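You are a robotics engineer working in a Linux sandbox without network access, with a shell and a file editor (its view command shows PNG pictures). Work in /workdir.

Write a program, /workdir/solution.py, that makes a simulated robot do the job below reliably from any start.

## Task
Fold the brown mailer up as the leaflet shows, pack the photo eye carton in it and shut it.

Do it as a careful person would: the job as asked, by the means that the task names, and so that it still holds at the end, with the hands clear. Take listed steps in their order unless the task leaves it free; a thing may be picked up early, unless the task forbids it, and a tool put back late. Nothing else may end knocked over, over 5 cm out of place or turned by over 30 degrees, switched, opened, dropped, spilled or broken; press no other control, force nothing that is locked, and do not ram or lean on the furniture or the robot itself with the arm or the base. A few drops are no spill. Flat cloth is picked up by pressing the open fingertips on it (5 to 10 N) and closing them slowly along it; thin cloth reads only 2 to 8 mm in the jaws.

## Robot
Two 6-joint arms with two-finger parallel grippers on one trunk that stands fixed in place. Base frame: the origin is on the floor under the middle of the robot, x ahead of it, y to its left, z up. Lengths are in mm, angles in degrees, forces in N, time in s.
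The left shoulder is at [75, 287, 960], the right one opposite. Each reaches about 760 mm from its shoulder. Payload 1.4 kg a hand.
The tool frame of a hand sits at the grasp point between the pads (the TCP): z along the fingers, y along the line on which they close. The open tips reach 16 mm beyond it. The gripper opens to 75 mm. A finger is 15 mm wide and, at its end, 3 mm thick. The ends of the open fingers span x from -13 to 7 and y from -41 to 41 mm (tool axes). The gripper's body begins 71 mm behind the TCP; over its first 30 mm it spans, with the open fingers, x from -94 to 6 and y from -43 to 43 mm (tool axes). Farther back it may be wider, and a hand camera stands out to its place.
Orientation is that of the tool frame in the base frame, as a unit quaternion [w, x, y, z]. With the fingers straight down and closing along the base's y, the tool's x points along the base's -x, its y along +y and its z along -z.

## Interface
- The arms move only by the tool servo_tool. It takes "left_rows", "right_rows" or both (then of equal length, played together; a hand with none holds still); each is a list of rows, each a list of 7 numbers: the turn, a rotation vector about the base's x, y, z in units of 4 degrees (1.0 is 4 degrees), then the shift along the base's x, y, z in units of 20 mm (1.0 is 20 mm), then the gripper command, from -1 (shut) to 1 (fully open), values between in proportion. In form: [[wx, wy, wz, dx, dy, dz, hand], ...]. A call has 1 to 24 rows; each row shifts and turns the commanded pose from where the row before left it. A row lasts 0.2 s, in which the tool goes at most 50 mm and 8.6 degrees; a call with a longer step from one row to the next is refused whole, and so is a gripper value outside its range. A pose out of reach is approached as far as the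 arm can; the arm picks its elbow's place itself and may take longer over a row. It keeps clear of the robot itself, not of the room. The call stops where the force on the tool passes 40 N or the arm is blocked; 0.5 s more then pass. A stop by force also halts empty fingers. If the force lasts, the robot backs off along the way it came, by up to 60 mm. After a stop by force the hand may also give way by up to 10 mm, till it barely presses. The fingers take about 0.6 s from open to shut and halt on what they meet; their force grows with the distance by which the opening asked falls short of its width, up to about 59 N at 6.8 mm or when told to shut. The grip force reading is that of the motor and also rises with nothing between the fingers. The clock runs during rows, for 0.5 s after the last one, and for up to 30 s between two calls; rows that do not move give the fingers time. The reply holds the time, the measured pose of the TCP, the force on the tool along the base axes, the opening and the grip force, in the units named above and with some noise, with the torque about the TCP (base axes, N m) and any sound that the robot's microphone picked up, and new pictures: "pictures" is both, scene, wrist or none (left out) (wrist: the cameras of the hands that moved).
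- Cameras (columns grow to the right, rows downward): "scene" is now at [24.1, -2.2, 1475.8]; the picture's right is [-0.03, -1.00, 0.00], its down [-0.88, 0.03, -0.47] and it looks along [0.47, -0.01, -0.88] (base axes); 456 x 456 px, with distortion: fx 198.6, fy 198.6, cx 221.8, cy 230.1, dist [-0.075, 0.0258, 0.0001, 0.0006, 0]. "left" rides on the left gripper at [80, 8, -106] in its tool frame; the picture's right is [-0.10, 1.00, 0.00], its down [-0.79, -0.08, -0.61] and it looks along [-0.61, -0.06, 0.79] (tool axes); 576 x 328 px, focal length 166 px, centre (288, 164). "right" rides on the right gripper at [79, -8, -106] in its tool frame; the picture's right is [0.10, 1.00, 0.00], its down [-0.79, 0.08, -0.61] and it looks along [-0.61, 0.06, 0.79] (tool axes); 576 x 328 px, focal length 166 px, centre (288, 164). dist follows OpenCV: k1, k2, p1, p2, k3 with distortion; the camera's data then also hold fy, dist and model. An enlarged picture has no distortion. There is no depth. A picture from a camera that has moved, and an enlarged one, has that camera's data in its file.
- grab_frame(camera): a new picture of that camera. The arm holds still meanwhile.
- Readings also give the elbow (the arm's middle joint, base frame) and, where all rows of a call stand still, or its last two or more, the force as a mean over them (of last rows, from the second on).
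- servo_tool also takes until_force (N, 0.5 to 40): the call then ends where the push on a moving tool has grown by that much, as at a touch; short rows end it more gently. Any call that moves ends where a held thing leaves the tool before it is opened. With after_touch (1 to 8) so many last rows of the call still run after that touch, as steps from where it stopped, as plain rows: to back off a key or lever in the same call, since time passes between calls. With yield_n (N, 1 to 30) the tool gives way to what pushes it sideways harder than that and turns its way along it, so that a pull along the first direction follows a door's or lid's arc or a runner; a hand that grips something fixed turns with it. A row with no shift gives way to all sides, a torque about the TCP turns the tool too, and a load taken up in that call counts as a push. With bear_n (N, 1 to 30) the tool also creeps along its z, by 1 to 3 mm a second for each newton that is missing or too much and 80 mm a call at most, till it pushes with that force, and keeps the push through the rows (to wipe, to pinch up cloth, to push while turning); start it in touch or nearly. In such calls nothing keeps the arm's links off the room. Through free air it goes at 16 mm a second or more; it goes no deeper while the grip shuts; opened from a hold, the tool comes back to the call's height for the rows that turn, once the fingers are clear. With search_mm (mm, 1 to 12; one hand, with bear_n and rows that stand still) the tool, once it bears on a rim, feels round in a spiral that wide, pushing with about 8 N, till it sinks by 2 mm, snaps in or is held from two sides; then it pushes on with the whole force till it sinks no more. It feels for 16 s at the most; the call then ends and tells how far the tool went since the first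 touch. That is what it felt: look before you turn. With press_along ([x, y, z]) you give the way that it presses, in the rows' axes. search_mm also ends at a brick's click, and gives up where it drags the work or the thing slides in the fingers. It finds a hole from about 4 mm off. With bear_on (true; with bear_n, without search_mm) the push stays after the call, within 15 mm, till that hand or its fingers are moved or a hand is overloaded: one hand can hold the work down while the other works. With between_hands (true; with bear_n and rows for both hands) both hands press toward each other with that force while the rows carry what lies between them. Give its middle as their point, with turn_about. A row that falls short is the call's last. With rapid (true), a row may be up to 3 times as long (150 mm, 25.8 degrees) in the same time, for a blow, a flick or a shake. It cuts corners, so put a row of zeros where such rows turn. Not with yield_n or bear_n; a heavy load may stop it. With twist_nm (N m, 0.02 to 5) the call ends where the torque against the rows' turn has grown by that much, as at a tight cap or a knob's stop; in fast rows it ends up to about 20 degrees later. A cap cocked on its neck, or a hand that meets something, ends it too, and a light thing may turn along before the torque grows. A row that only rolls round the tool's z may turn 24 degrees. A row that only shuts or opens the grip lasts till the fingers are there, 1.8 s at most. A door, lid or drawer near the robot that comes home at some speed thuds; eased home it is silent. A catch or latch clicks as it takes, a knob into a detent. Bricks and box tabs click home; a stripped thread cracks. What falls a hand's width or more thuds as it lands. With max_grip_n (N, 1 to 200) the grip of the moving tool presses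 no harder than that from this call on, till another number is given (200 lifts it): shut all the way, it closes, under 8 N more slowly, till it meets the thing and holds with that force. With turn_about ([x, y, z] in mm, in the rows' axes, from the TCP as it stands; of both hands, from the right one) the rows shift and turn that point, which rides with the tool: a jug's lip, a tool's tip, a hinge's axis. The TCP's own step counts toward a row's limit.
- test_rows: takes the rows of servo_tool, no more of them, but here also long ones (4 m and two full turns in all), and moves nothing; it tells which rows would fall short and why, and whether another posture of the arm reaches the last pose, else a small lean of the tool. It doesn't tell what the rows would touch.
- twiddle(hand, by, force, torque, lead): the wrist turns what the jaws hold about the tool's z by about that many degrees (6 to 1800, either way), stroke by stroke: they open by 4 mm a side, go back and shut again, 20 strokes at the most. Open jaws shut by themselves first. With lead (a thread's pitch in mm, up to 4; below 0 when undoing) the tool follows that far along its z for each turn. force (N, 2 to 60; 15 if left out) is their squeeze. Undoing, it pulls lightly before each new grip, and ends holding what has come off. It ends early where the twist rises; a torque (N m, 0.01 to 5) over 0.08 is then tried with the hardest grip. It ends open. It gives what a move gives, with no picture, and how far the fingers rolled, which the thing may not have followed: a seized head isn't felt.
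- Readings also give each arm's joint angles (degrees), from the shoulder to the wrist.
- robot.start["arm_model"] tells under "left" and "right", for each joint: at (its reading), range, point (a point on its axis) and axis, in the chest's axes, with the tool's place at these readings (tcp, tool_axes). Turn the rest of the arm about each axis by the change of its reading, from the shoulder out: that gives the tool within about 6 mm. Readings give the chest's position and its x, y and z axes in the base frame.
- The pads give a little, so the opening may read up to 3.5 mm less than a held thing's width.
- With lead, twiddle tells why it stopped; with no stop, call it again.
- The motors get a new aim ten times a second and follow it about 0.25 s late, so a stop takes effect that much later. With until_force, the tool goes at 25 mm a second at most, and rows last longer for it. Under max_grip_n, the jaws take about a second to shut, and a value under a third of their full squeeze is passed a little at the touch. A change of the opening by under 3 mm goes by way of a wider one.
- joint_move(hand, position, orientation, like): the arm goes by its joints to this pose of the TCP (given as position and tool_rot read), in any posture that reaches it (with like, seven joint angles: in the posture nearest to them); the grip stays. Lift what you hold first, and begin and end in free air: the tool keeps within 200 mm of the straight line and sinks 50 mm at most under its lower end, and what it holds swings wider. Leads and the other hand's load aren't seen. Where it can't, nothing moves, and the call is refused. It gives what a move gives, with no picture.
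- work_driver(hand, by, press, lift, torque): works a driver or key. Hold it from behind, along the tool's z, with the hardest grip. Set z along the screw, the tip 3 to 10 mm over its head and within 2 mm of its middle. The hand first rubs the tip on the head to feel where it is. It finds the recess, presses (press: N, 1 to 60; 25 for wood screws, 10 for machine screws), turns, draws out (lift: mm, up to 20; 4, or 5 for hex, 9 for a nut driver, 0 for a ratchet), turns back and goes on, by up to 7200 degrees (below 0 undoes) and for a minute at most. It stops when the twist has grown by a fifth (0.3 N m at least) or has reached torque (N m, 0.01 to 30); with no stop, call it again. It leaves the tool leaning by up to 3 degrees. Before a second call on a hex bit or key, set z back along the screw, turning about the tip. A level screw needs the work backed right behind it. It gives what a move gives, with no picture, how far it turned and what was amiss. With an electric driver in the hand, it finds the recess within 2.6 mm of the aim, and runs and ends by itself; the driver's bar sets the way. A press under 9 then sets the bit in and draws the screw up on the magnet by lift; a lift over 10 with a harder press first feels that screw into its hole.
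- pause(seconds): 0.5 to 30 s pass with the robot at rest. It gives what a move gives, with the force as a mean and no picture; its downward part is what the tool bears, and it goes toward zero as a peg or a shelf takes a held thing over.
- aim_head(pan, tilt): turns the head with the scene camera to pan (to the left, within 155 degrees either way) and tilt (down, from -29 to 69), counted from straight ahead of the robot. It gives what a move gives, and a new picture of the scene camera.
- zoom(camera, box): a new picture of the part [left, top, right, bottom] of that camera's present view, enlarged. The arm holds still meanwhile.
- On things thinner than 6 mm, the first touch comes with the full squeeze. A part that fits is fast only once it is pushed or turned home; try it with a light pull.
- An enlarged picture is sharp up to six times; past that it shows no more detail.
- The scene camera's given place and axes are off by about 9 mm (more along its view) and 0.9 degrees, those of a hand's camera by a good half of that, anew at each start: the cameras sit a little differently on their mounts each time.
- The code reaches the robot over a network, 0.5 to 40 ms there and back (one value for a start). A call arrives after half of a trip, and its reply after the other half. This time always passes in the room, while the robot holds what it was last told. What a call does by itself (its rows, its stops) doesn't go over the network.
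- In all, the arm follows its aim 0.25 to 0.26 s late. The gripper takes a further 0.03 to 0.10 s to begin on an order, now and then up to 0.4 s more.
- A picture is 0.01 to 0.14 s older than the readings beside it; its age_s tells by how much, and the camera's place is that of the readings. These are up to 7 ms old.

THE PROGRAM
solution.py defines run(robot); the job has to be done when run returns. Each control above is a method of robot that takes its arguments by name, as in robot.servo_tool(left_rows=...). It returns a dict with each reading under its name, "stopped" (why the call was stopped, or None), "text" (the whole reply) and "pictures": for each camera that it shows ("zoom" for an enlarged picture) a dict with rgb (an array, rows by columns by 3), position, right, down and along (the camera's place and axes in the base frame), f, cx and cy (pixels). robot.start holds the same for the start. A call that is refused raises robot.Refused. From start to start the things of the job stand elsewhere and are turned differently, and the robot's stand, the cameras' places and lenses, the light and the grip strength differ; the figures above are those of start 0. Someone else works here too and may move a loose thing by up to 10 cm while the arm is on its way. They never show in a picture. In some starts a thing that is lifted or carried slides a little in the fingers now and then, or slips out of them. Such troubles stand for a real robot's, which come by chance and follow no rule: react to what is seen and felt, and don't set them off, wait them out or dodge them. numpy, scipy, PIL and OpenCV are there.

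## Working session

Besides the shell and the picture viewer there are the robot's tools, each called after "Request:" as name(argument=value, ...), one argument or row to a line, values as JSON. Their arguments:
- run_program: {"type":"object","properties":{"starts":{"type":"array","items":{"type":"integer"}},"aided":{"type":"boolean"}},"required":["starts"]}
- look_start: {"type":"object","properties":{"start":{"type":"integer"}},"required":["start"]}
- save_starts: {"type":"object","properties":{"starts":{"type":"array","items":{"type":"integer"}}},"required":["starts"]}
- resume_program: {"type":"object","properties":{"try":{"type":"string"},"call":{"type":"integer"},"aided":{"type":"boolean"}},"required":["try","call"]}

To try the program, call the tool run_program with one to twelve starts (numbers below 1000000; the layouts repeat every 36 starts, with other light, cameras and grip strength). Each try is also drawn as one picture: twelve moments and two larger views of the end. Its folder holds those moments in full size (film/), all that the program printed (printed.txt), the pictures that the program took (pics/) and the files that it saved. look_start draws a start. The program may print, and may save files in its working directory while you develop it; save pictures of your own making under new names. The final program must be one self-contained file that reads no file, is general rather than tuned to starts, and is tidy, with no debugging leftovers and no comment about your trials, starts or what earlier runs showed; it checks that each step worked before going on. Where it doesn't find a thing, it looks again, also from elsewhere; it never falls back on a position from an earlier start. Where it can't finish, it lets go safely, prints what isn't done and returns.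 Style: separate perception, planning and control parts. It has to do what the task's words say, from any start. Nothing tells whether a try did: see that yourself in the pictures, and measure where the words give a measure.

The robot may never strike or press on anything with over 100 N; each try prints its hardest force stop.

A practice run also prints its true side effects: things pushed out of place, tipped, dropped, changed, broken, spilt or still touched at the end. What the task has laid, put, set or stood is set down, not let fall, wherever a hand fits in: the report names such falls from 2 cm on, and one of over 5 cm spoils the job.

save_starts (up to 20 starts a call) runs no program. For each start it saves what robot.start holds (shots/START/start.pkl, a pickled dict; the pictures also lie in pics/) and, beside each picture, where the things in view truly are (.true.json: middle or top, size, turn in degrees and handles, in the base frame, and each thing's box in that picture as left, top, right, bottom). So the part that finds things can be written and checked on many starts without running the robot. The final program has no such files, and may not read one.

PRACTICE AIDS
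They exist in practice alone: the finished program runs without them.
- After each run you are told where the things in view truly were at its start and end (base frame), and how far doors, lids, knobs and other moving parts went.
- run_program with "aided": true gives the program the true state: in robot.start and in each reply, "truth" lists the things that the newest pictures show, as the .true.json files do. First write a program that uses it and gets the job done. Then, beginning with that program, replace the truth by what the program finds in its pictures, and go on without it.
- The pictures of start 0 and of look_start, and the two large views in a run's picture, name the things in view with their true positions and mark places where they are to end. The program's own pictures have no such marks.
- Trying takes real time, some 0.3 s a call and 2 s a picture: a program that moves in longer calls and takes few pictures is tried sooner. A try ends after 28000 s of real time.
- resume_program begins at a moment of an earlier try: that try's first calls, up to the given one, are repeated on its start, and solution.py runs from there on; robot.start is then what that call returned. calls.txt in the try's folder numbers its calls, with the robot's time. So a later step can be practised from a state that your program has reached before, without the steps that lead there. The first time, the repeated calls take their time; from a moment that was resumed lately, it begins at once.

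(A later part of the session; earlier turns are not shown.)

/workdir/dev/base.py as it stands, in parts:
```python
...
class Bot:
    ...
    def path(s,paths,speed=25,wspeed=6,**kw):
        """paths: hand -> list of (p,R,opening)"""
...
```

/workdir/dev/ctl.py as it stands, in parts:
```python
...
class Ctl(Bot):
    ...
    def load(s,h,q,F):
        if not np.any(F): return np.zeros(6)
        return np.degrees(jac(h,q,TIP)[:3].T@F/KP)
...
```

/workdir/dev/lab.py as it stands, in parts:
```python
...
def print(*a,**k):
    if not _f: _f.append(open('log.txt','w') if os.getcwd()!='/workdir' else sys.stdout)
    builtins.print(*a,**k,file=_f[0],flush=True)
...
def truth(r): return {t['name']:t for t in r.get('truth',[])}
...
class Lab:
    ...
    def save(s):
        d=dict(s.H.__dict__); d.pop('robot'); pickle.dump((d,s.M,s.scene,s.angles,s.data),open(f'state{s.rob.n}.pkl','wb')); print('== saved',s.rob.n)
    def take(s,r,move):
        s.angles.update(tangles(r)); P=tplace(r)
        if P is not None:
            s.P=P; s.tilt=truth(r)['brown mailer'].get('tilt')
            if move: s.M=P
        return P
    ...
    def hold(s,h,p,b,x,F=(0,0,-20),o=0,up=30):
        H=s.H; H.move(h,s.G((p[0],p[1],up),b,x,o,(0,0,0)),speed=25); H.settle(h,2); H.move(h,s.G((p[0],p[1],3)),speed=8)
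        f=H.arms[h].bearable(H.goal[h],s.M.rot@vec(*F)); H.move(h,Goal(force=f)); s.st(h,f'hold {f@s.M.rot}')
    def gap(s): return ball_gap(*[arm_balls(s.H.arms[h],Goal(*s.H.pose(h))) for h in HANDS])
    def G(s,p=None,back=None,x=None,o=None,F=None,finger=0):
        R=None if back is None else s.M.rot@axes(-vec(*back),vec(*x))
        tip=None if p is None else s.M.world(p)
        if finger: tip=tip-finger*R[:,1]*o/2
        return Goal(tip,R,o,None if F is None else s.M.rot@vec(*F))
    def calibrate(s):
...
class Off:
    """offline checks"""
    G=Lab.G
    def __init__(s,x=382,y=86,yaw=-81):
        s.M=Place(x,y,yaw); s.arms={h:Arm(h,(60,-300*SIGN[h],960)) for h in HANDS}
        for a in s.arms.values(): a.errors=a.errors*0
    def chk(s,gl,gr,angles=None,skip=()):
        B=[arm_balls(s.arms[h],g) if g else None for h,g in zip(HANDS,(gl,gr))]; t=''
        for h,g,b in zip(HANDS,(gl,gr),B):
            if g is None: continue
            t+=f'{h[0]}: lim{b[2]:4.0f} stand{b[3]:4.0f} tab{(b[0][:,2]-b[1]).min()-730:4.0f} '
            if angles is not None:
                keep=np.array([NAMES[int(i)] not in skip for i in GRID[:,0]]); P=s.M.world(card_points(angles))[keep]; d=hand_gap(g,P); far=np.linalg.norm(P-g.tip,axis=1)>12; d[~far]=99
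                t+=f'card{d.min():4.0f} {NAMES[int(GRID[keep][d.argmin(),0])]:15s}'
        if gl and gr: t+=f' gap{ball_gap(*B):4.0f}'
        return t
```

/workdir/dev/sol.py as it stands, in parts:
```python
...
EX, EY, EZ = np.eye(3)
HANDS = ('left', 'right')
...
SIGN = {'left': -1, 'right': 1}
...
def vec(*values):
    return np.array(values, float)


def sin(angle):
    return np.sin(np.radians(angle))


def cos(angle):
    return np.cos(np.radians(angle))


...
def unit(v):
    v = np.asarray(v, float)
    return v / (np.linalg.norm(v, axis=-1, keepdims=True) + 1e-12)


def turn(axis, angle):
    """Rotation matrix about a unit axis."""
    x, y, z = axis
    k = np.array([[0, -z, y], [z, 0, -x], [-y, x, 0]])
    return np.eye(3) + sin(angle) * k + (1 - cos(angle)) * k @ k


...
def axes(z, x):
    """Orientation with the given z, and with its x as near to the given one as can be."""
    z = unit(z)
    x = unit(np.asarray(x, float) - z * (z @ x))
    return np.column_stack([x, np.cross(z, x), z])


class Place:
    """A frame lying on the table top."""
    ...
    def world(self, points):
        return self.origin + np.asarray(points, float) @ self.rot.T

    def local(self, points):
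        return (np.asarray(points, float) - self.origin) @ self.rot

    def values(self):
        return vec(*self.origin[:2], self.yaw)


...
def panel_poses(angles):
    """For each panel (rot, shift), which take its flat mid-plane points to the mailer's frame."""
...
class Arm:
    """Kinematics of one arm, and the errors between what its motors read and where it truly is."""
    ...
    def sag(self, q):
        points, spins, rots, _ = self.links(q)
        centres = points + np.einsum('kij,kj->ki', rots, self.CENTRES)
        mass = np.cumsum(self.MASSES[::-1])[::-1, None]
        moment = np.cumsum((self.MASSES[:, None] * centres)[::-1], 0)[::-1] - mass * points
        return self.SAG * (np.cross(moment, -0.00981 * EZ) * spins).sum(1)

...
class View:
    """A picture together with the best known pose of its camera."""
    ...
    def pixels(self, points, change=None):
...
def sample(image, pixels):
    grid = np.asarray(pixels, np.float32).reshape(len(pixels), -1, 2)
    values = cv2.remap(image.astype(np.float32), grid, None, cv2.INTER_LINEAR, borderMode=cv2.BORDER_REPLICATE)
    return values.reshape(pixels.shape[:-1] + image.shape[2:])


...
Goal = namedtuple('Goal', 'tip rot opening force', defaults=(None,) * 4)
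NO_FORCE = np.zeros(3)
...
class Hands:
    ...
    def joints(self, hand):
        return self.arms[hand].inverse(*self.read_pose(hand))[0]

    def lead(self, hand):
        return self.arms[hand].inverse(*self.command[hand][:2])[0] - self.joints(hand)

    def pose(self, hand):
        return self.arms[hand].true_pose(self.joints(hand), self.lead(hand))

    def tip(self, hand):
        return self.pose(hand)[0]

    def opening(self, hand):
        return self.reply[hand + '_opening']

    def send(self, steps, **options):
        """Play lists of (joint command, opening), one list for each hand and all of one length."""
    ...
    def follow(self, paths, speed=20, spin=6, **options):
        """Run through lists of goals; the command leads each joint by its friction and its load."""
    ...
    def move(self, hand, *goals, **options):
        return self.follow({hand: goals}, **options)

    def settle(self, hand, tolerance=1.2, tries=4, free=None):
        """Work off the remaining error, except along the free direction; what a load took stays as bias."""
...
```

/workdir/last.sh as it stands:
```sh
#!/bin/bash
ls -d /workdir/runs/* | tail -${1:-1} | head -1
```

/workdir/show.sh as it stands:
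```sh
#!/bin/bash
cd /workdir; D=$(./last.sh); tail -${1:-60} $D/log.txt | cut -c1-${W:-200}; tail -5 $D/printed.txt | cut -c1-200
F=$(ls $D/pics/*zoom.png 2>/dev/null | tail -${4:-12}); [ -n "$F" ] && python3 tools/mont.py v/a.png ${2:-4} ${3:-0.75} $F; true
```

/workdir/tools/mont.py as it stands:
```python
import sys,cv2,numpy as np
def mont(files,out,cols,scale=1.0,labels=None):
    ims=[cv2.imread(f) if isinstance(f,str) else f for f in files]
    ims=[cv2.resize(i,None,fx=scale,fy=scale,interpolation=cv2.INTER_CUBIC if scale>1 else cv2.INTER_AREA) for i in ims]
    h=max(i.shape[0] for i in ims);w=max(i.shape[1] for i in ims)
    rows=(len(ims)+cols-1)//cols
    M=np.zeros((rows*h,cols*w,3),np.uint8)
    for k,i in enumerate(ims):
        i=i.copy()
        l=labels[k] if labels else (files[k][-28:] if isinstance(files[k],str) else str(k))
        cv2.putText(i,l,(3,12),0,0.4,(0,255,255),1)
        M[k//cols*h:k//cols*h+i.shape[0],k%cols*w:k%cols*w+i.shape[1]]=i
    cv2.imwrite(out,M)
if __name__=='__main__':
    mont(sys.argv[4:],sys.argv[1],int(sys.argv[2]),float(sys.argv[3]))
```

```bash
cd /workdir; python3 - <<'E'
import json,numpy as np,glob
for s in range(18):
    T={}
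    for f in glob.glob(f'shots/{s}/pics/*.true.json'):
        for x in json.load(open(f))['things']: T[x['name']]=x
    print(s,*[(k.split()[-1] if 'leaf' in k else k[:6],[int(v) for v in T[k]['centre'][:2]],int(T[k]['yaw'])) for k in T if 'carton' in k and 'goal' not in k or 'leaf' in k or k=='brown mailer' or 'tape' in k])
print([T[k] for k in T if 'leaf' in k])
E
python3 tools/mont.py v/a.png 3 1 shots/14/pics/000_scene.png shots/8/pics/000_scene.png shots/6/pics/000_scene.png
```

```text
0 ('brown ', [348, 27], -37) ('photo ', [558, -109], 79)
1 ('brown ', [435, 113], -81) ('photo ', [650, -155], 32)
2 ('brown ', [330, 95], -31) ('photo ', [527, -189], -68)
3 ('brown ', [381, -27], -36) ('photo ', [602, -206], 87) ('leaflet', [637, 324], -62)
4 ('brown ', [377, 166], -13) ('photo ', [664, -98], 39)
5 ('brown ', [405, 133], -58) ('photo ', [579, -113], -149)
6 ('brown ', [499, 119], 18) ('photo ', [634, -73], -117)
7 ('brown ', [396, 133], -56) ('photo ', [572, -61], 79)
8 ('brown ', [393, -56], -69) ('photo ', [570, -178], -173)
9 ('brown ', [263, 36], -35) ('photo ', [553, -154], -144)
10 ('brown ', [376, 81], 15) ('photo ', [524, -151], -152)
11 ('brown ', [360, -55], -55) ('photo ', [531, -270], 168)
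12 ('brown ', [262, 99], -25) ('photo ', [529, -119], -109)
13 ('brown ', [393, 168], -80) ('photo ', [558, -59], -128)
14 ('brown ', [382, 86], -81) ('photo ', [549, -175], 117)
15 ('brown ', [346, 192], -65) ('photo ', [676, -92], -143)
16 ('brown ', [370, 98], -34) ('photo ', [521, -144], 138)
17 ('brown ', [414, 113], -25) ('photo ', [643, -137], 58)
[]
```

View /workdir/v/a.png

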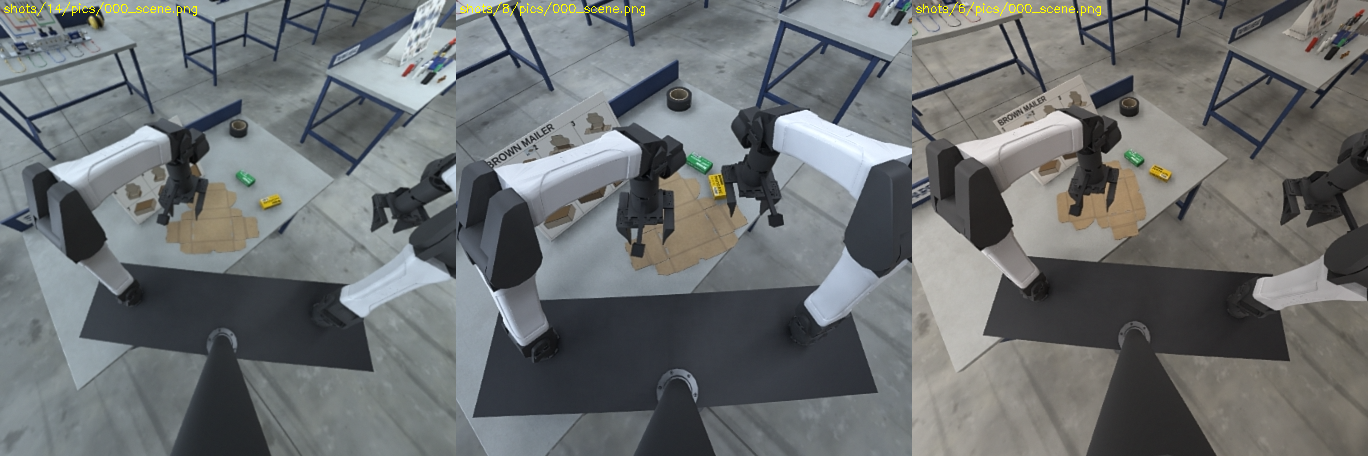

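```bash
cd /workdir; cat > tools/top.py <<'E'
import sys; sys.path.insert(0,'/workdir/dev'); sys.path.insert(0,'/workdir/tools')
from lab import *
from mont import mont
def top(v,step=2.5):
    X,Y=np.meshgrid(np.arange(900,100,-step),np.arange(600,-400,-step),indexing='ij')
    return sample(v.rgb,v.pixels(np.dstack([X,Y,X*0+730]))).astype(np.uint8)
if __name__=='__main__':
    ims=[];ss=[int(a) for a in sys.argv[1:]]
    for s in ss:
        st=pickle.load(open(f'/workdir/shots/{s}/start.pkl','rb')); im=top(View(st['pictures']['scene']))[...,::-1].copy()
        for x in range(200,900,100):
            for y in range(-300,600,100): cv2.circle(im,(int((600-y)/2.5),int((900-x)/2.5)),2 if (x,y)==(400,0) else 1,(0,0,255),-1)
        ims.append(im)
    mont(ims,'/workdir/v/a.png',4,1,labels=[str(s) for s in ss])
E
python3 tools/top.py 0 1 2 3 4 5 6 7 8 9 10 11 12 13 14 15
```

```text
(no output)
```

View /workdir/v/a.png

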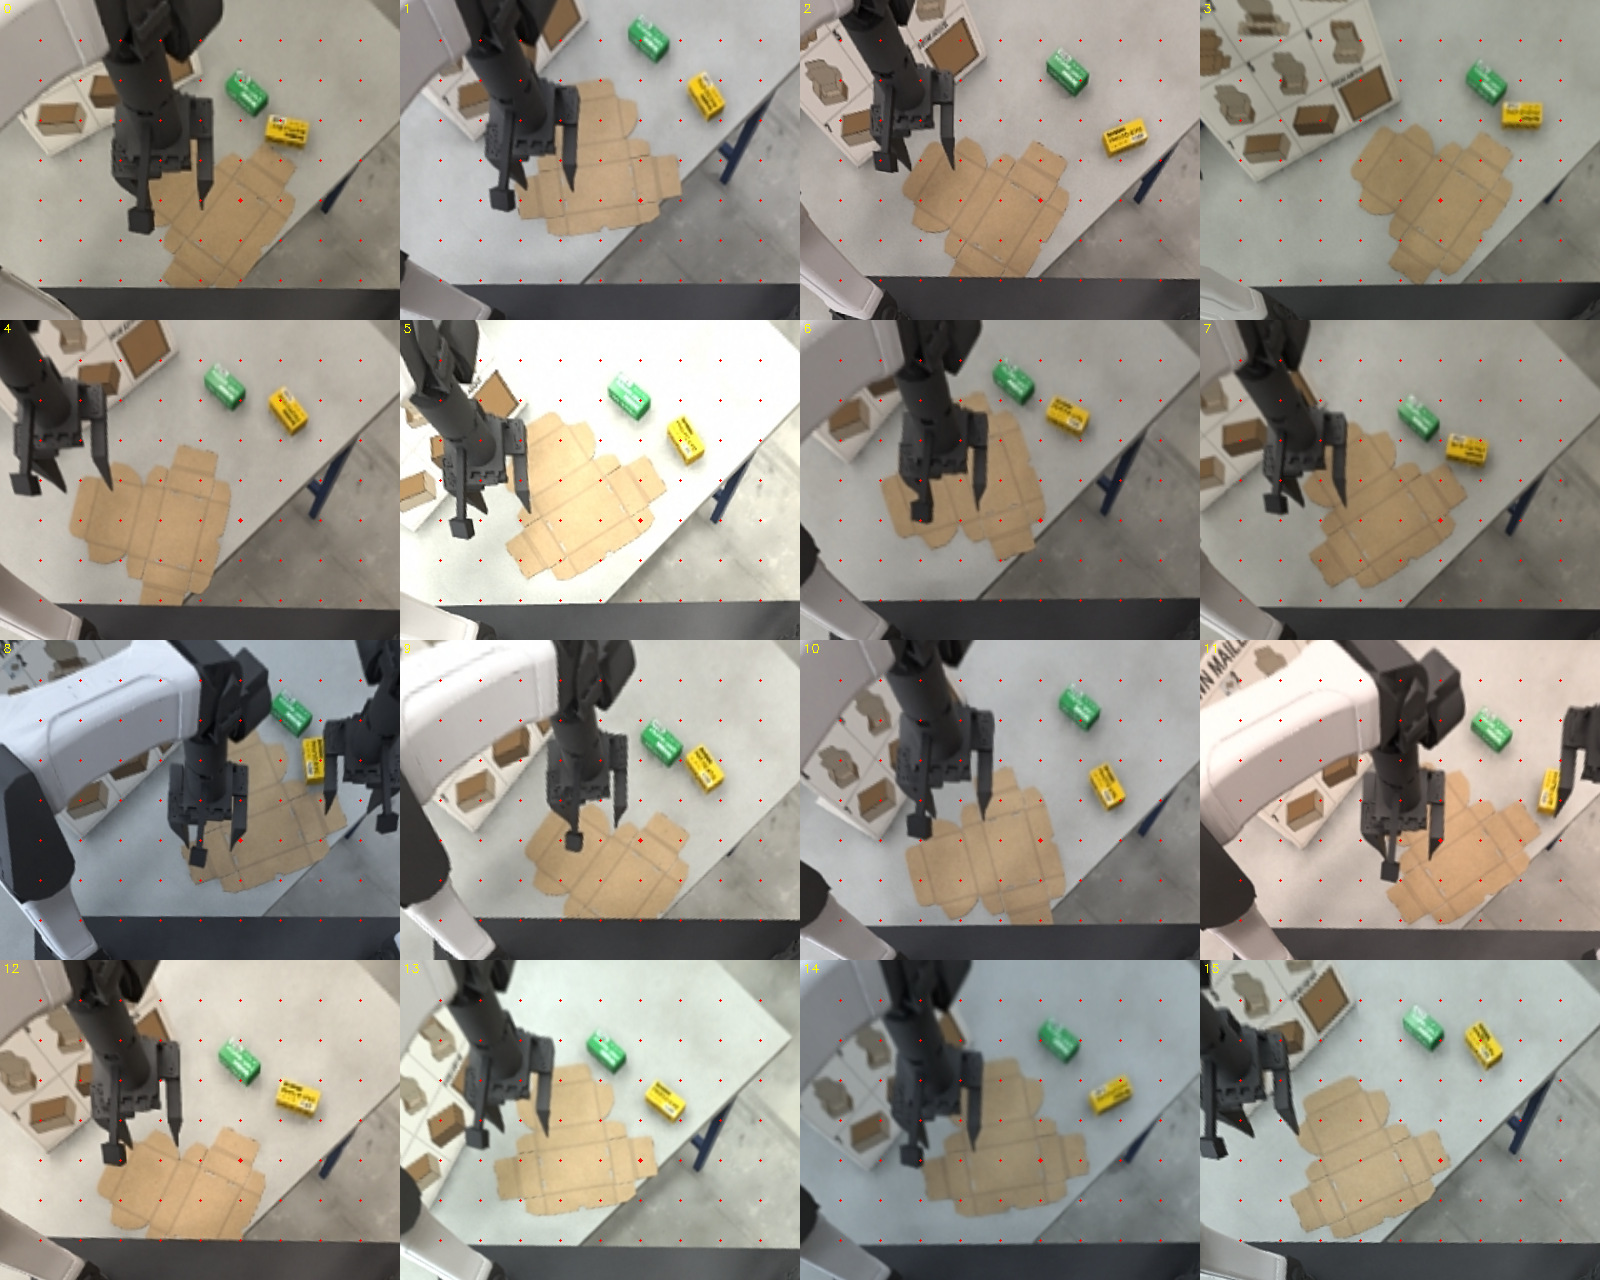

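```bash
cd /workdir
cat > solution.py <<'E'
import sys; sys.path.insert(0,'/workdir/dev')
from lab import *
def run(robot):
    L=Lab(robot); H=L.H
    M0=L.M; T=Place(330,120,-90)
    pts={'left':vec(-120,0,3),'right':vec(115,25,3)}
    R={}
    for h in HANDS:
        rad=unit((M0.world(pts[h])-H.arms[h].shoulder)*[1,1,0]); R[h]=axes(-EZ+rad*.17,-rad)
    H.follow({h:[Goal(M0.world(pts[h])+EZ*150,R[h],0),Goal(M0.world(pts[h])+EZ*20)] for h in HANDS},speed=35)
    H.follow({h:[Goal(M0.world(pts[h])),Goal(force=-7*EZ)] for h in HANDS},speed=8)
    for h in HANDS: L.st(h,'press','z' if h=='left' else None)
    way=[Place(*(M0.values()+(T.values()-M0.values())*s)) for s in np.linspace(0,1,5)]
    H.follow({h:[Goal(P.world(pts[h]),force=-7*EZ+3*unit(T.world(pts[h])-M0.world(pts[h]))) for P in way] for h in HANDS},speed=8)
    L.M=T
    for h in HANDS: L.st(h,'dragged','z' if h=='left' else None)
    H.follow({h:[Goal(force=NO_FORCE),Goal(H.tip(h)+EZ*60)] for h in HANDS},speed=15)
    L.st('left','up','z',move=True); print(L.M.values())
    L.calibrate(); L.save()
    r=L.rob.grab_frame(camera='scene'); print([(k,v) for k,v in truth(r).items() if 'leaf' in k])
E
```

```text
(no output)
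```

Request:
run_program(
  starts=[14],
  aided=true,
)

```text
start 14: the program ran to its end; ended at 71 s after 49 calls; force stops 0; side effects: none; picture: runs/029_start14/film.png
truly, at the start (base frame, mm): brown mailer middle [382.0, 86.0, 731.0], turned -81.0 degrees; photo eye carton middle [549.0, -175.0, 743.0], turned 117.0 degrees; brown mailer inside top [386.0, 86.0, 733.0], turned -81.0 degrees; brown mailer left front ear middle [283.0, 185.0, 731.0], turned to -0.0 degrees (shut 90.0, open 0.0); brown mailer front wall middle [301.0, 72.0, 731.0], turned to 0.0 degrees (shut 90.0, open 0.0); brown mailer left outer wall middle [363.0, 204.0, 731.0], turned to -0.0 degrees (shut 90.0, open 0.0); brown mailer left wall top middle [358.0, 233.0, 731.0], turned to 0.0 degrees (shut 90.0, open 0.0); brown mailer left inner wall middle [353.0, 262.0, 731.0], turned to 0.0 degrees (shut 90.0, open 0.0); brown mailer left back ear middle [444.0, 212.0, 731.0], turned to 0.0 degrees (shut 90.0, open 0.0); brown mailer back wall middle [465.0, 99.0, 731.0], turned to -0.0 degrees (shut 90.0, open 0.0); brown mailer right front ear middle [321.0, -41.0, 731.0], turned to -0.0 degrees (shut 90.0, open 0.0); brown mailer right outer wall middle [402.0, -33.0, 731.0], turned to -0.0 degrees (shut 90.0, open 0.0); brown mailer left lid wing middle [529.0, 212.0, 731.0], turned to 0.0 degrees (shut 90.0, open 0.0); brown mailer right wall top middle [407.0, -62.0, 731.0], turned to 0.0 degrees (shut 90.0, open 0.0); brown mailer right back ear middle [482.0, -14.0, 731.0], turned to 0.0 degrees (shut 90.0, open 0.0); brown mailer lid middle [545.0, 112.0, 731.0], turned to -0.0 degrees (shut 90.0, open 0.0)
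truly, at the end (base frame, mm): brown mailer middle [342.0, 111.0, 732.0], turned -89.0 degrees; photo eye carton middle [549.0, -175.0, 743.0], turned 117.0 degrees; brown mailer inside top [346.0, 112.0, 733.0], turned -89.0 degrees; brown mailer left inner wall middle [338.0, 291.0, 732.0], turned to -0.0 degrees (shut 90.0, open 0.0); brown mailer left wall top middle [338.0, 261.0, 732.0], turned to 0.4 degrees (shut 90.0, open 0.0); brown mailer left front ear middle [258.0, 224.0, 732.0], turned to 0.0 degrees (shut 90.0, open 0.0); brown mailer left outer wall middle [339.0, 231.0, 732.0], turned to -0.0 degrees (shut 90.0, open 0.0); brown mailer left back ear middle [421.0, 228.0, 732.0], turned to 0.0 degrees (shut 90.0, open 0.0); leaflet middle [595.0, 368.0, 863.0], turned -39.0 degrees; brown mailer front wall middle [260.0, 109.0, 732.0], turned to 0.1 degrees (shut 90.0, open 0.0); brown mailer left lid wing middle [505.0, 217.0, 732.0], turned to 0.0 degrees (shut 90.0, open 0.0); brown mailer right inner wall middle [347.0, -68.0, 732.0], turned to -0.0 degrees (shut 90.0, open 0.0)
truly, parts that move: brown mailer left front ear turns from 90 (shut) to 0 (open) degrees: -0 at the start, -0 to -0 on the way, 0 at the end; brown mailer front wall turns from 90 (shut) to 0 (open) degrees: 0 at the start, 0 to 0.1 on the way, 0.1 at the end; brown mailer left outer wall turns from 90 (shut) to 0 (open) degrees: -0 at the start, -0 to -0 on the way, -0 at the end; brown mailer left wall top turns from 90 (shut) to 0 (open) degrees: 0 at the start, 0 to 0.4 on the way, 0.4 at the end; brown mailer left inner wall turns from 90 (shut) to 0 (open) degrees: 0 at the start, 0 to 0 on the way, -0 at the end; brown mailer left back ear turns from 90 (shut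) to 0 (open) degrees: 0 at the start, 0 to 0 on the way, 0 at the end; brown mailer back wall turns from 90 (shut) to 0 (open) degrees: -0 at the start, -0 to -0 on the way, 0 at the end; brown mailer right front ear turns from 90 (shut) to 0 (open) degrees: -0 at the start, -0 to -0 on the way, 0 at the end
```

```bash
cd /workdir; W=300 ./show.sh 40 4 0.6
```

```text
#3 press l [-122.3   -5.8    5.1] e [-2.3 -5.8  2.1] 1d o0 gap83 F [ 0. -2.  7.]  | dM [0. 0.] 0.0 t0
#3 press r [114.2  26.3   3.4] e [-0.8  1.3  0.4] 0d o0 gap83 F [ 0. -1.  6.] 
#5 dragged l [-118.1    1.     5.9] e [1.9 1.  2.9] 1d o0 gap80 F [4. 4. 8.]  | dM [ 8.8 12.8] 1.8 t0
#5 dragged r [115.5  30.4   4. ] e [0.5 5.4 1. ] 1d o0 gap80 F [-1.  8.  4.] 
#7 up l [-124.    -3.4   66.1] e [3.  4.9 0.2] 1d o0 gap77 F [-1.  0. -2.]  | dM [0. 0.] 0.0 t0
[342.4 111.4 -88.5]
left [-0.   0.2 -0.1  1.9  0.1 -2.2 -1.5 -1.7 -1.6  0.1  0.   0.3  8.  -1.6 -4.2 -0.2 -1.   0. ] 0.4
right [-0.   0.2 -0.1 -1.6 -0.6 -2.6  1.5 -0.   8.6  0.2 -0.  -0.3 -4.7  1.6  2.5 -0.  -0.6 -0.2] 0.3
== saved 48
[('leaflet', {'name': 'leaflet', 'centre': [595.0, 368.0, 863.0], 'size': [420.0, 193.0, 265.0], 'yaw': -39.0, 'tilt': 0, 'foot_top_z': [730.0, 995.0]})]
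```

```bash
cd /workdir; python3 - <<'E'
p='/workdir/dev/lab.py'; s=open(p).read()
s=s.replace("""            t+=f'{h[0]}: lim{b[2]:4.0f} stand{b[3]:4.0f} tab{(b[0][:,2]-b[1]).min()-730:4.0f} '""","""            u=(b[0]-vec(534,293,730))@turn(EZ,-39); lf=np.maximum(-u[:,1]*.81+u[:,2]*.59,np.abs(u[:,0])-210)-b[1]
            t+=f'{h[0]}: lim{b[2]:4.0f} stand{b[3]:4.0f} leaf{lf.min():4.0f} '""").replace("x=382,y=86,yaw=-81","x=342,y=111,yaw=-88.5")
s=s.replace("""    def gap(s)""","""    def lift(s,h,dz=35):
        H=s.H; H.move(h,Goal(force=NO_FORCE),Goal(H.goal[h].tip+EZ*dz))
    def gap(s)""")
open(p,'w').write(s)
E
cat > /tmp/t.py <<'E'
import sys; sys.path.insert(0,'/workdir/dev')
from lab import *
for P in ((342,111,-88.5),(330,180,-90),(330,0,-90)):
  O=Off(*P); G=O.G; fs=1 if (axes(-EZ,-EY)[:,1]@EX)>0 else -1
  for l in (10,20):
    def sc(x,z,t,F,y=172,o=75): return G((x,y,z),(sin(t),-sin(l)*cos(t),cos(t)*cos(l)),(0,-1,0),o,(-F,0,0),finger=fs)
    gl=G((-60,135,3),(-.1,-.17,.97),(-.5,-.87,0),0,(0,0,-14)); print(P,l)
    for gr in (sc(126,0,6,6),sc(115,28,12,4),sc(100,0,45,0)): print('  ',O.chk(gl,gr))
  gl=G((-55,-32,3),(-.15,-.1,.95),(-1,0,0),0,(0,0,-18))
  for th,la in((0,0),(90,25),(150,30)):
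    for w in (50,):
      A={'back':th,'lid':la-th,'right wing':w}; R,t=panel_poses(A)['right wing']
      gr=G(R@vec(94,172,0)+t,R@vec(1,-.2,0),R@vec(0,-1,0),0); print(th,la,O.M.local(gr.tip),O.chk(gl,gr,A,('right wing','floor')))
E
python3 /tmp/t.py
```

```text
(342, 111, -88.5) 10
   l: lim  56 stand  85 leaf 105 r: lim  -4 stand  15 leaf 182  gap  32
   l: lim  56 stand  85 leaf 105 r: lim  -0 stand  22 leaf 193  gap  32
   l: lim  56 stand  85 leaf 105 r: lim  36 stand  57 leaf 185  gap  70
(342, 111, -88.5) 20
   l: lim  56 stand  85 leaf 105 r: lim  23 stand  56 leaf 179  gap  27
   l: lim  56 stand  85 leaf 105 r: lim  27 stand  66 leaf 193  gap  31
   l: lim  56 stand  85 leaf 105 r: lim  54 stand  70 leaf 188  gap  71
0 0 [ 89.9 172.   10.4] l: lim  36 stand  71 leaf 184 card  19 front          r: lim  47 stand  64 leaf 186 card   9 lid             gap 124
90 25 [ 89.9 109.5  88.9] l: lim  36 stand  71 leaf 184 card  19 front          r: lim  59 stand 114 leaf 269 card   9 lid             gap  80
150 30 [89.9 60.5 66.9] l: lim  36 stand  71 leaf 184 card  19 front          r: lim  44 stand  95 leaf 282 card   9 lid             gap  74
(330, 180, -90) 10
   l: lim  60 stand  92 leaf  68 r: lim -22 stand  15 leaf 169  gap  50
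   l: lim  60 stand  92 leaf  68 r: lim -17 stand  21 leaf 178  gap  49
   l: lim  60 stand  92 leaf  68 r: lim  30 stand  52 leaf 152  gap  69
(330, 180, -90) 20
   l: lim  60 stand  92 leaf  68 r: lim   2 stand  15 leaf 148  gap  29
   l: lim  60 stand  92 leaf  68 r: lim   8 stand  41 leaf 161  gap  32
   l: lim  60 stand  92 leaf  68 r: lim  51 stand  64 leaf 155  gap  70
0 0 [ 89.9 172.   10.4] l: lim  26 stand  59 leaf 144 card  19 front          r: lim  40 stand  58 leaf 153 card   9 lid             gap 124
90 25 [ 89.9 109.5  88.9] l: lim  26 stand  59 leaf 144 card  19 front          r: lim  66 stand 109 leaf 235 card   9 lid             gap  90
150 30 [89.9 60.5 66.9] l: lim  26 stand  59 leaf 144 card  19 front          r: lim  52 stand  83 leaf 247 card   9 lid             gap  76
(330, 0, -90) 10
   l: lim  50 stand  70 leaf 184 r: lim  43 stand  73 leaf 254  gap  26
   l: lim  50 stand  70 leaf 184 r: lim  45 stand  81 leaf 269  gap  29
   l: lim  50 stand  70 leaf 184 r: lim  46 stand  77 leaf 265  gap  71
(330, 0, -90) 20
   l: lim  50 stand  70 leaf 184 r: lim  66 stand  88 leaf 259  gap  27
   l: lim  50 stand  70 leaf 184 r: lim  65 stand  96 leaf 273  gap  30
   l: lim  50 stand  70 leaf 184 r: lim  48 stand  86 leaf 267  gap  72
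0 0 [ 89.9 172.   10.4] l: lim  52 stand  64 leaf 258 card  19 front          r: lim  52 stand  81 leaf 266 card   9 lid             gap 124
90 25 [ 89.9 109.5  88.9] l: lim  52 stand  64 leaf 258 card  19 front          r: lim  44 stand 124 leaf 348 card   9 lid             gap  76
150 30 [89.9 60.5 66.9] l: lim  52 stand  64 leaf 258 card  19 front          r: lim  27 stand  76 leaf 360 card   9 lid             gap  66
```

```bash
cd /workdir; cat > solution.py <<'E'
import sys; sys.path.insert(0,'/workdir/dev')
from lab import *
def run(robot):
    L=Lab(robot,'029',48); H=L.H; G=L.G; h='right'
    fs=1 if (axes(-EZ,-EY)[:,1]@EX)>0 else -1; l=18
    def sc(x,z,t,F,Fz=0,y=180,o=75): return G((x,y,z+7*sin(l)*cos(t)),(sin(t),-sin(l)*cos(t),cos(t)*cos(l)),(0,-1,0),o,(-F,0,Fz),finger=fs)
    hb,hx=(-.1,-.17,.97),(-.5,-.87,0)
    H.follow({'left':[G((-65,140,110),hb,hx,0),G((-65,140,30))],h:[sc(135,110,6,0),sc(135,20,6,0)]},speed=35)
    L.hold('left',(-65,140),hb,hx,(3,1,-20))
    H.settle(h,2); H.move(h,sc(135,-1,6,0,-2),speed=6); L.st(h,'down',finger=fs); L.save()
    H.move(h,sc(126,-1,6,0,-2),sc(126,-1,6,5,-1),speed=3); L.st(h,'push',None,fs)
    def arc(a,t,F): return sc(82.4+43.4*cos(a),43.4*sin(a),t,F)
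    H.move(h,arc(15,6,5),arc(30,8,5),arc(42,12,4),arc(45,14,0),speed=5); L.st(h,'flick','w',fs)
    H.move(h,sc(140,30,30,0),sc(140,8,45,0),sc(138,-1,45,0,-1),speed=10); L.st(h,'back','w',fs)
    if L.angles['right wing']<3: return
    H.move(h,sc(97,-1,45,1,-1),speed=6); L.st(h,'under','z',fs); L.save()
    def pin(th,la,w,o=0,u=12):
        R,t=panel_poses({'back':th,'lid':la-th,'right wing':w})['right wing']
        return G(R@vec(82.4+u,177,0)+t,R@vec(1,-.2,0),R@vec(0,-1,0),o,(0,0,0))
    H.move(h,sc(94,5,45,0,o=60),sc(93,7,45,0,o=30),sc(92.5,7.5,45,0,o=12),pin(0,0,45),speed=6); H.move(h,Goal(),Goal()); L.st(h,'pinched','z'); print(H.reply['right_grasp_force'],H.opening(h))
    L.lift('left'); L.hold('left',(-55,-32),(-.15,-.1,.95),(-1,0,0),(0,1,-20))
    L.save()
    for th,la in((30,15),(60,20),(90,25),(120,30),(140,30),(152,30)):
        H.move(h,pin(th,la,50),speed=8,spin=3); L.st(h,f'{th} {la-th}','z')
    L.save()
E
```

```text
(no output)
```

Request:
resume_program(
  try="runs/029_start14",
  call=48,
  aided=true,
)

```text
start 14: the program ran to its end; ended at 92 s after 16 calls; force stops 0; side effects: mailer lid is still touched; picture: runs/030_start14/film.png
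truly, at the start (base frame, mm): brown mailer middle [382.0, 86.0, 731.0], turned -81.0 degrees; photo eye carton middle [549.0, -175.0, 743.0], turned 117.0 degrees; brown mailer inside top [386.0, 86.0, 733.0], turned -81.0 degrees; brown mailer left front ear middle [283.0, 185.0, 731.0], turned to -0.0 degrees (shut 90.0, open 0.0); brown mailer front wall middle [301.0, 72.0, 731.0], turned to 0.0 degrees (shut 90.0, open 0.0); brown mailer left outer wall middle [363.0, 204.0, 731.0], turned to -0.0 degrees (shut 90.0, open 0.0); brown mailer left wall top middle [358.0, 233.0, 731.0], turned to 0.0 degrees (shut 90.0, open 0.0); brown mailer left inner wall middle [353.0, 262.0, 731.0], turned to 0.0 degrees (shut 90.0, open 0.0); brown mailer left back ear middle [444.0, 212.0, 731.0], turned to 0.0 degrees (shut 90.0, open 0.0); brown mailer back wall middle [465.0, 99.0, 731.0], turned to -0.0 degrees (shut 90.0, open 0.0); brown mailer right front ear middle [321.0, -41.0, 731.0], turned to -0.0 degrees (shut 90.0, open 0.0); brown mailer right outer wall middle [402.0, -33.0, 731.0], turned to -0.0 degrees (shut 90.0, open 0.0); brown mailer left lid wing middle [529.0, 212.0, 731.0], turned to 0.0 degrees (shut 90.0, open 0.0); brown mailer right wall top middle [407.0, -62.0, 731.0], turned to 0.0 degrees (shut 90.0, open 0.0); brown mailer right back ear middle [482.0, -14.0, 731.0], turned to 0.0 degrees (shut 90.0, open 0.0); brown mailer lid middle [545.0, 112.0, 731.0], turned to -0.0 degrees (shut 90.0, open 0.0)
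truly, at the end (base frame, mm): brown mailer middle [342.0, 111.0, 732.0], turned -88.0 degrees; photo eye carton middle [549.0, -175.0, 743.0], turned 117.0 degrees; brown mailer inside top [346.0, 112.0, 733.0], turned -88.0 degrees; brown mailer left lid wing middle [505.0, 217.0, 732.0], turned to 0.3 degrees (shut 90.0, open 0.0); brown mailer right lid wing middle [511.0, 15.0, 732.0], turned to 0.2 degrees (shut 90.0, open 0.0); brown mailer lid middle [507.0, 116.0, 731.0], turned to 0.1 degrees (shut 90.0, open 0.0); brown mailer left back ear middle [421.0, 228.0, 732.0], turned to 0.2 degrees (shut 90.0, open 0.0); brown mailer back wall middle [426.0, 114.0, 731.0], turned to -0.1 degrees (shut 90.0, open 0.0); brown mailer right back ear middle [427.0, -1.0, 732.0], turned to 0.0 degrees (shut 90.0, open 0.0); brown mailer tuck flap middle [584.0, 118.0, 732.0], turned to 0.0 degrees (shut 90.0, open 0.0); brown mailer left outer wall middle [339.0, 231.0, 732.0], turned to 0.1 degrees (shut 90.0, open 0.0); brown mailer left wall top middle [338.0, 261.0, 732.0], turned to 0.4 degrees (shut 90.0, open 0.0); limit switch carton middle [686.0, -49.0, 743.0], turned 48.0 degrees; brown mailer left inner wall middle [338.0, 291.0, 732.0], turned to -0.0 degrees (shut 90.0, open 0.0); brown mailer right outer wall middle [346.0, -9.0, 732.0], turned to 0.0 degrees (shut 90.0, open 0.0); brown mailer right wall top middle [346.0, -38.0, 732.0], turned to 0.2 degrees (shut 90.0, open 0.0)
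truly, parts that move: brown mailer left front ear turns from 90 (shut) to 0 (open) degrees: -0 at the start, -0 to -0 on the way, 0 at the end; brown mailer front wall turns from 90 (shut) to 0 (open) degrees: 0 at the start, 0 to 0.1 on the way, 0.1 at the end; brown mailer left outer wall turns from 90 (shut) to 0 (open) degrees: -0 at the start, -0 to 0.1 on the way, 0.1 at the end; brown mailer left wall top turns from 90 (shut) to 0 (open) degrees: 0 at the start, 0 to 0.4 on the way, 0.4 at the end; brown mailer left inner wall turns from 90 (shut) to 0 (open) degrees: 0 at the start, 0 to 0 on the way, -0 at the end; brown mailer left back ear turns from 90 (shut) to 0 (open) degrees: 0 at the start, 0 to 0.2 on the way, 0.2 at the end; brown mailer back wall turns from 90 (shut) to 0 (open) degrees: -0 at the start, -0.1 to -0 on the way, -0.1 at the end; brown mailer right front ear turns from 90 (shut) to 0 (open) degrees: -0 at the start, -0 to -0 on the way, 0 at the end
```

```bash
cd /workdir; ./show.sh 40 5 0.55
```

```text
#54 hold [  3.   1. -20.] l [-63.7 138.7   0.9] e [ 1.3 -1.3 -2.1] 0d o0 gap39 F [-2.  1. 15.] 
#59 down r [136.9 175.5   1.5] e [ 2.  -4.5 -0.2] 1d o75 gap39 F [ 0. -2.  7.] 
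== saved 59
#60 push r [123.1 175.2   2.6] e [-2.8 -5.2  1.4] 1d o75 gap27 F [ 5. -3.  2.] 
#62 flick r [112.  173.9  25.5] e [-0.9 -5.6 -7.1] 1d o75 gap37 F [-5.  9. -2.]  | dM [ 0.1 -0. ] 0.2 t0
#64 back r [144.6 179.5   3. ] e [5.9 0.3 1.7] 2d o75 gap110 F [ 4. -5.  6.]  | dM [ 0.1 -0. ] 0.2 t0
```

```bash
cd /workdir; cat > solution.py <<'E'
import sys; sys.path.insert(0,'/workdir/dev')
from lab import *
def run(robot):
    L=Lab(robot,'030',59); H=L.H; G=L.G; h='right'
    fs=1 if (axes(-EZ,-EY)[:,1]@EX)>0 else -1
    def fin(): p,R=H.pose(h); return L.M.local(p+fs*R[:,1]*H.opening(h)/2+7*R[:,0])
    for l,t,F,Fz,sp in ((18,6,5,-1,2),(18,6,3,-1,5),(18,6,8,-1,5),(18,6,5,-4,5),(18,3.5,5,-4,5),(18,10,5,-4,5),(13,6,5,-1,5),(13,6,5,-4,5),(13,4,3,-4,5),(13,4,8,-4,5),(26,6,5,-4,5),(26,4,8,-4,5)):
            def sc(x,z,t,F,Fz=0,y=180,o=75): return G((x,y,z+7*sin(l)*cos(t)),(sin(t),-sin(l)*cos(t),cos(t)*cos(l)),(0,-1,0),o,(-F,0,Fz),finger=fs)
            H.move(h,sc(133,12,t,0),sc(133,-1,t,0,-2),speed=6)
            H.move(h,sc(126,-1,t,0,Fz),sc(126,-1,t,F,Fz),speed=3); a=fin(); Fa=np.array(H.reply[h+'_ft_force'])@L.M.rot
            H.move(h,sc(126,9,t,F,0),speed=sp); b=fin()
            r=L.rob.grab_frame(camera=h); P=L.take(r,False)
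            print(l,t,F,Fz,sp,a,Fa.round(),b,'W',L.angles['right wing'],L.M.local(P.origin)[:2] if P else '')
            H.move(h,sc(126,20,t,0),sc(117,20,t,0),sc(117,1,t,0,-2),sc(117,15,t,0),speed=8)
E
```

```text
(no output)
```

Request:
resume_program(
  try="runs/030_start14",
  call=59,
  aided=true,
)

```text
start 14: the program ran to its end; ended at 165 s after 60 calls; force stops 0; side effects: mailer lid is still touched; mailer right dust is still touched; picture: runs/031_start14/film.png
truly, at the start (base frame, mm): brown mailer middle [382.0, 86.0, 731.0], turned -81.0 degrees; photo eye carton middle [549.0, -175.0, 743.0], turned 117.0 degrees; brown mailer inside top [386.0, 86.0, 733.0], turned -81.0 degrees; brown mailer left front ear middle [283.0, 185.0, 731.0], turned to -0.0 degrees (shut 90.0, open 0.0); brown mailer front wall middle [301.0, 72.0, 731.0], turned to 0.0 degrees (shut 90.0, open 0.0); brown mailer left outer wall middle [363.0, 204.0, 731.0], turned to -0.0 degrees (shut 90.0, open 0.0); brown mailer left wall top middle [358.0, 233.0, 731.0], turned to 0.0 degrees (shut 90.0, open 0.0); brown mailer left inner wall middle [353.0, 262.0, 731.0], turned to 0.0 degrees (shut 90.0, open 0.0); brown mailer left back ear middle [444.0, 212.0, 731.0], turned to 0.0 degrees (shut 90.0, open 0.0); brown mailer back wall middle [465.0, 99.0, 731.0], turned to -0.0 degrees (shut 90.0, open 0.0); brown mailer right front ear middle [321.0, -41.0, 731.0], turned to -0.0 degrees (shut 90.0, open 0.0); brown mailer right outer wall middle [402.0, -33.0, 731.0], turned to -0.0 degrees (shut 90.0, open 0.0); brown mailer left lid wing middle [529.0, 212.0, 731.0], turned to 0.0 degrees (shut 90.0, open 0.0); brown mailer right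 wall top middle [407.0, -62.0, 731.0], turned to 0.0 degrees (shut 90.0, open 0.0); brown mailer right back ear middle [482.0, -14.0, 731.0], turned to 0.0 degrees (shut 90.0, open 0.0); brown mailer lid middle [545.0, 112.0, 731.0], turned to -0.0 degrees (shut 90.0, open 0.0)
truly, at the end (base frame, mm): brown mailer middle [344.0, 109.0, 732.0], turned -87.0 degrees; photo eye carton middle [549.0, -175.0, 743.0], turned 117.0 degrees; brown mailer inside top [348.0, 110.0, 733.0], turned -87.0 degrees; brown mailer right lid wing middle [514.0, 16.0, 732.0], turned to 1.1 degrees (shut 90.0, open 0.0); brown mailer left lid wing middle [505.0, 218.0, 732.0], turned to 0.4 degrees (shut 90.0, open 0.0); brown mailer lid middle [508.0, 117.0, 731.0], turned to 0.1 degrees (shut 90.0, open 0.0); brown mailer left back ear middle [420.0, 228.0, 732.0], turned to 0.2 degrees (shut 90.0, open 0.0); brown mailer back wall middle [427.0, 113.0, 731.0], turned to -0.1 degrees (shut 90.0, open 0.0); brown mailer right back ear middle [431.0, -1.0, 732.0], turned to 0.0 degrees (shut 90.0, open 0.0); brown mailer tuck flap middle [586.0, 121.0, 732.0], turned to 0.1 degrees (shut 90.0, open 0.0); brown mailer left outer wall middle [339.0, 229.0, 732.0], turned to 0.0 degrees (shut 90.0, open 0.0); brown mailer left wall top middle [337.0, 259.0, 732.0], turned to 0.3 degrees (shut 90.0, open 0.0); brown mailer right outer wall middle [350.0, -10.0, 732.0], turned to -0.0 degrees (shut 90.0, open 0.0); brown mailer left inner wall middle [336.0, 288.0, 732.0], turned to -0.0 degrees (shut 90.0, open 0.0); brown mailer right wall top middle [351.0, -40.0, 732.0], turned to 0.1 degrees (shut 90.0, open 0.0); limit switch carton middle [686.0, -49.0, 743.0], turned 48.0 degrees
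truly, parts that move: brown mailer left front ear turns from 90 (shut) to 0 (open) degrees: -0 at the start, -0 to -0 on the way, 0 at the end; brown mailer front wall turns from 90 (shut) to 0 (open) degrees: 0 at the start, 0 to 0.1 on the way, 0.1 at the end; brown mailer left outer wall turns from 90 (shut) to 0 (open) degrees: -0 at the start, -0 to 0.1 on the way, 0 at the end; brown mailer left wall top turns from 90 (shut) to 0 (open) degrees: 0 at the start, 0 to 0.4 on the way, 0.3 at the end; brown mailer left inner wall turns from 90 (shut) to 0 (open) degrees: 0 at the start, 0 to 0 on the way, -0 at the end; brown mailer left back ear turns from 90 (shut) to 0 (open) degrees: 0 at the start, 0 to 0.2 on the way, 0.2 at the end; brown mailer back wall turns from 90 (shut) to 0 (open) degrees: -0 at the start, -0.1 to -0 on the way, -0.1 at the end; brown mailer right front ear turns from 90 (shut) to 0 (open) degrees: -0 at the start, -0 to -0 on the way, -0 at the end
```

```bash
cd /workdir; ./show.sh 40 5 0.55; python3 - <<'E'
import sys,glob,cv2; sys.path.insert(0,'/workdir/tools')
from mont import mont
F=sorted(glob.glob('/workdir/runs/031*/pics/*right.png'))[-12:]
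mont([cv2.imread(f)[110:230,150:430] for f in F[:4]],'/workdir/v/a.png',2,2.2)
E
```

```text
18 6 5 -1 2 [123.2 168.9  -0.4] [ 8. -7.  1.] [122.8 168.7   0.6] W 0.3 [ 0.1 -0. ]
18 6 3 -1 5 [124.  165.2   0.1] [ 5. -5.  0.] [117.1 172.4  15.4] W 0.1 [ 0.1 -0. ]
   #72 ! None right hand out of reach, approached as far as the arm can: row 2 (row 2: the arm would meet the other arm; short by 14.0 mm and 1.0 degrees)
18 6 8 -1 5 [121.7 169.8   0.3] [10. -6.  2.] [121.3 171.5   2. ] W 2.0 [0.6 0.7]
18 6 5 -4 5 [125.  171.9  -0.9] [10. -9.  6.] [123.2 172.4  -0.1] W -0.0 [0.6 0.7]
18 3.5 5 -4 5 [131.4 172.7  -1.1] [ 7. -3.  6.] [122.6 172.4   0. ] W 0.4 [0.6 0.7]
18 10 5 -4 5 [129.3 169.   -0.6] [ 6. -6.  8.] [122.5 171.8   0.6] W 0.1 [1.2 1. ]
   IK! 1 [ 95.7 180.   17.6] [32.6 85.1 13.4 68.2 91.7 34.1] -1.1
   IK! 1 [ 93.4 180.    4.6] [32.8 86.5 13.4 66.7 91.8 34.3] -1.3
   IK! 1 [ 88.7 180.    9.6] [33.2 86.  13.4 67.3 91.9 34.7] -3.2
13 6 5 -1 5 [134.3 173.4   0.1] [3. 2. 5.] [129.9 172.7   0.3] W 0.2 [1.2 1. ]
   IK! 1 [ 88.7 180.   20.1] [33.2 84.8 13.4 68.4 91.9 34.7] -3.8
   IK! 1 [ 85.  180.   19.6] [33.5 84.9 13.4 68.4 92.  35. ] -5.1
   IK! 1 [ 93.4 180.    4.6] [32.8 86.5 13.4 66.7 91.8 34.3] -1.3
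   IK! 1 [ 88.7 180.    9.6] [33.2 86.  13.4 67.3 91.9 34.7] -3.2
13 6 5 -4 5 [133.  166.3  -0.6] [3. 1. 9.] [124.3 166.5   0.3] W 1.3 [1.2 1. ]
   IK! 1 [ 88.7 180.   20.1] [33.2 84.8 13.4 68.4 91.9 34.7] -3.8
   IK! 1 [ 85.  180.   19.1] [33.7 84.9 13.4 68.7 92.6 35.1] -6.2
   IK! 1 [ 93.3 180.    3.3] [33.4 86.6 13.4 67.7 93.7 34.5] -4.6
   IK! 1 [ 88.6 180.    8.3] [33.8 86.  13.4 68.3 93.7 34.9] -6.6
13 4 3 -4 5 [142.9 162.4  -0.9] [ 2. -0.  8.] [141.  163.3  -0.3] W 1.3 [1.2 1. ]
   IK! 1 [ 88.6 180.   18.8] [33.8 84.9 13.4 69.4 93.7 34.9] -7.1
   IK! 1 [ 84.9 180.   18.3] [34.1 85.  13.4 69.3 93.8 35.2] -8.5
   IK! 1 [ 93.3 180.    3.3] [33.4 86.6 13.4 67.7 93.7 34.5] -4.6
   IK! 1 [ 88.6 180.    8.3] [33.8 86.  13.4 68.3 93.7 34.9] -6.6
13 4 8 -4 5 [131.6 161.9   6.1] [ 7. -3. 10.] [126.2 153.7  -5.1] W 2.2 [1.4 0.9]
   IK! 1 [ 88.6 180.   18.8] [33.8 84.9 13.4 69.4 93.7 34.9] -7.1
26 6 5 -4 5 [132.5 161.1  -0.6] [ 7. -6.  9.] [122.4 166.2   0.6] W 1.0 [2.1 1.4]
   #117 ! None right hand out of reach, approached as far as the arm can: row 1 (row 1: the arm would meet the other arm; short by 5.0 mm and 1.0 degrees)
26 4 8 -4 5 [132.5 174.3  -0.7] [ 9. -3.  8.] [120.2 173.1  -0.9] W 1.2 [2.1 1.4]
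```

View /workdir/v/a.png

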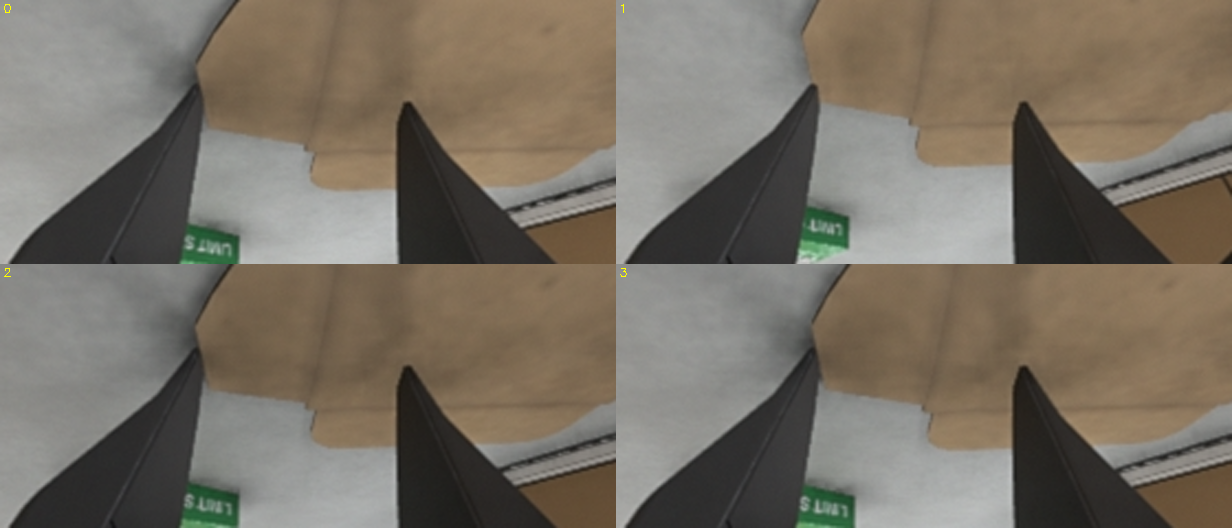

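```bash
cd /workdir; cat > solution.py <<'E'
import sys; sys.path.insert(0,'/workdir/dev')
from lab import *
def run(robot):
    L=Lab(robot,'029',48); H=L.H; out=[]
    for r,tilt in ((330,0),(450,0),(570,25),(450,50)):
        g={}
        for h in HANDS:
            rad=turn(EZ,SIGN[h]*(-20 if h=='right' else -45))@EX
            g[h]=[Goal((H.arms[h].shoulder+rad*r)*[1,1,0]+EZ*860,axes(-EZ+rad*np.tan(np.radians(tilt)),-rad),0)]
        H.follow(g,speed=30)
        q0={h:H.joints(h) for h in HANDS}
        for d in list(np.arange(0,3.1,.3))+list(np.arange(2.7,-3.1,-.3))+list(np.arange(-2.7,.1,.3)):
            H.send({h:[(q0[h]+d*vec(.5,1,1,1,1,1),0)] for h in HANDS})
            out.append([(r,tilt,d,*(H.joints(h)-q0[h]),*H.lead(h),*H.arms[h].sag(q0[h]),*H.reply[h+'_ft_force'],*H.reply[h+'_torque']) for h in HANDS])
        for h in HANDS: H.goal[h]=Goal(*H.pose(h),0,NO_FORCE)
    np.save('fr.npy',np.array(out))
E
```

```text
(no output)
```

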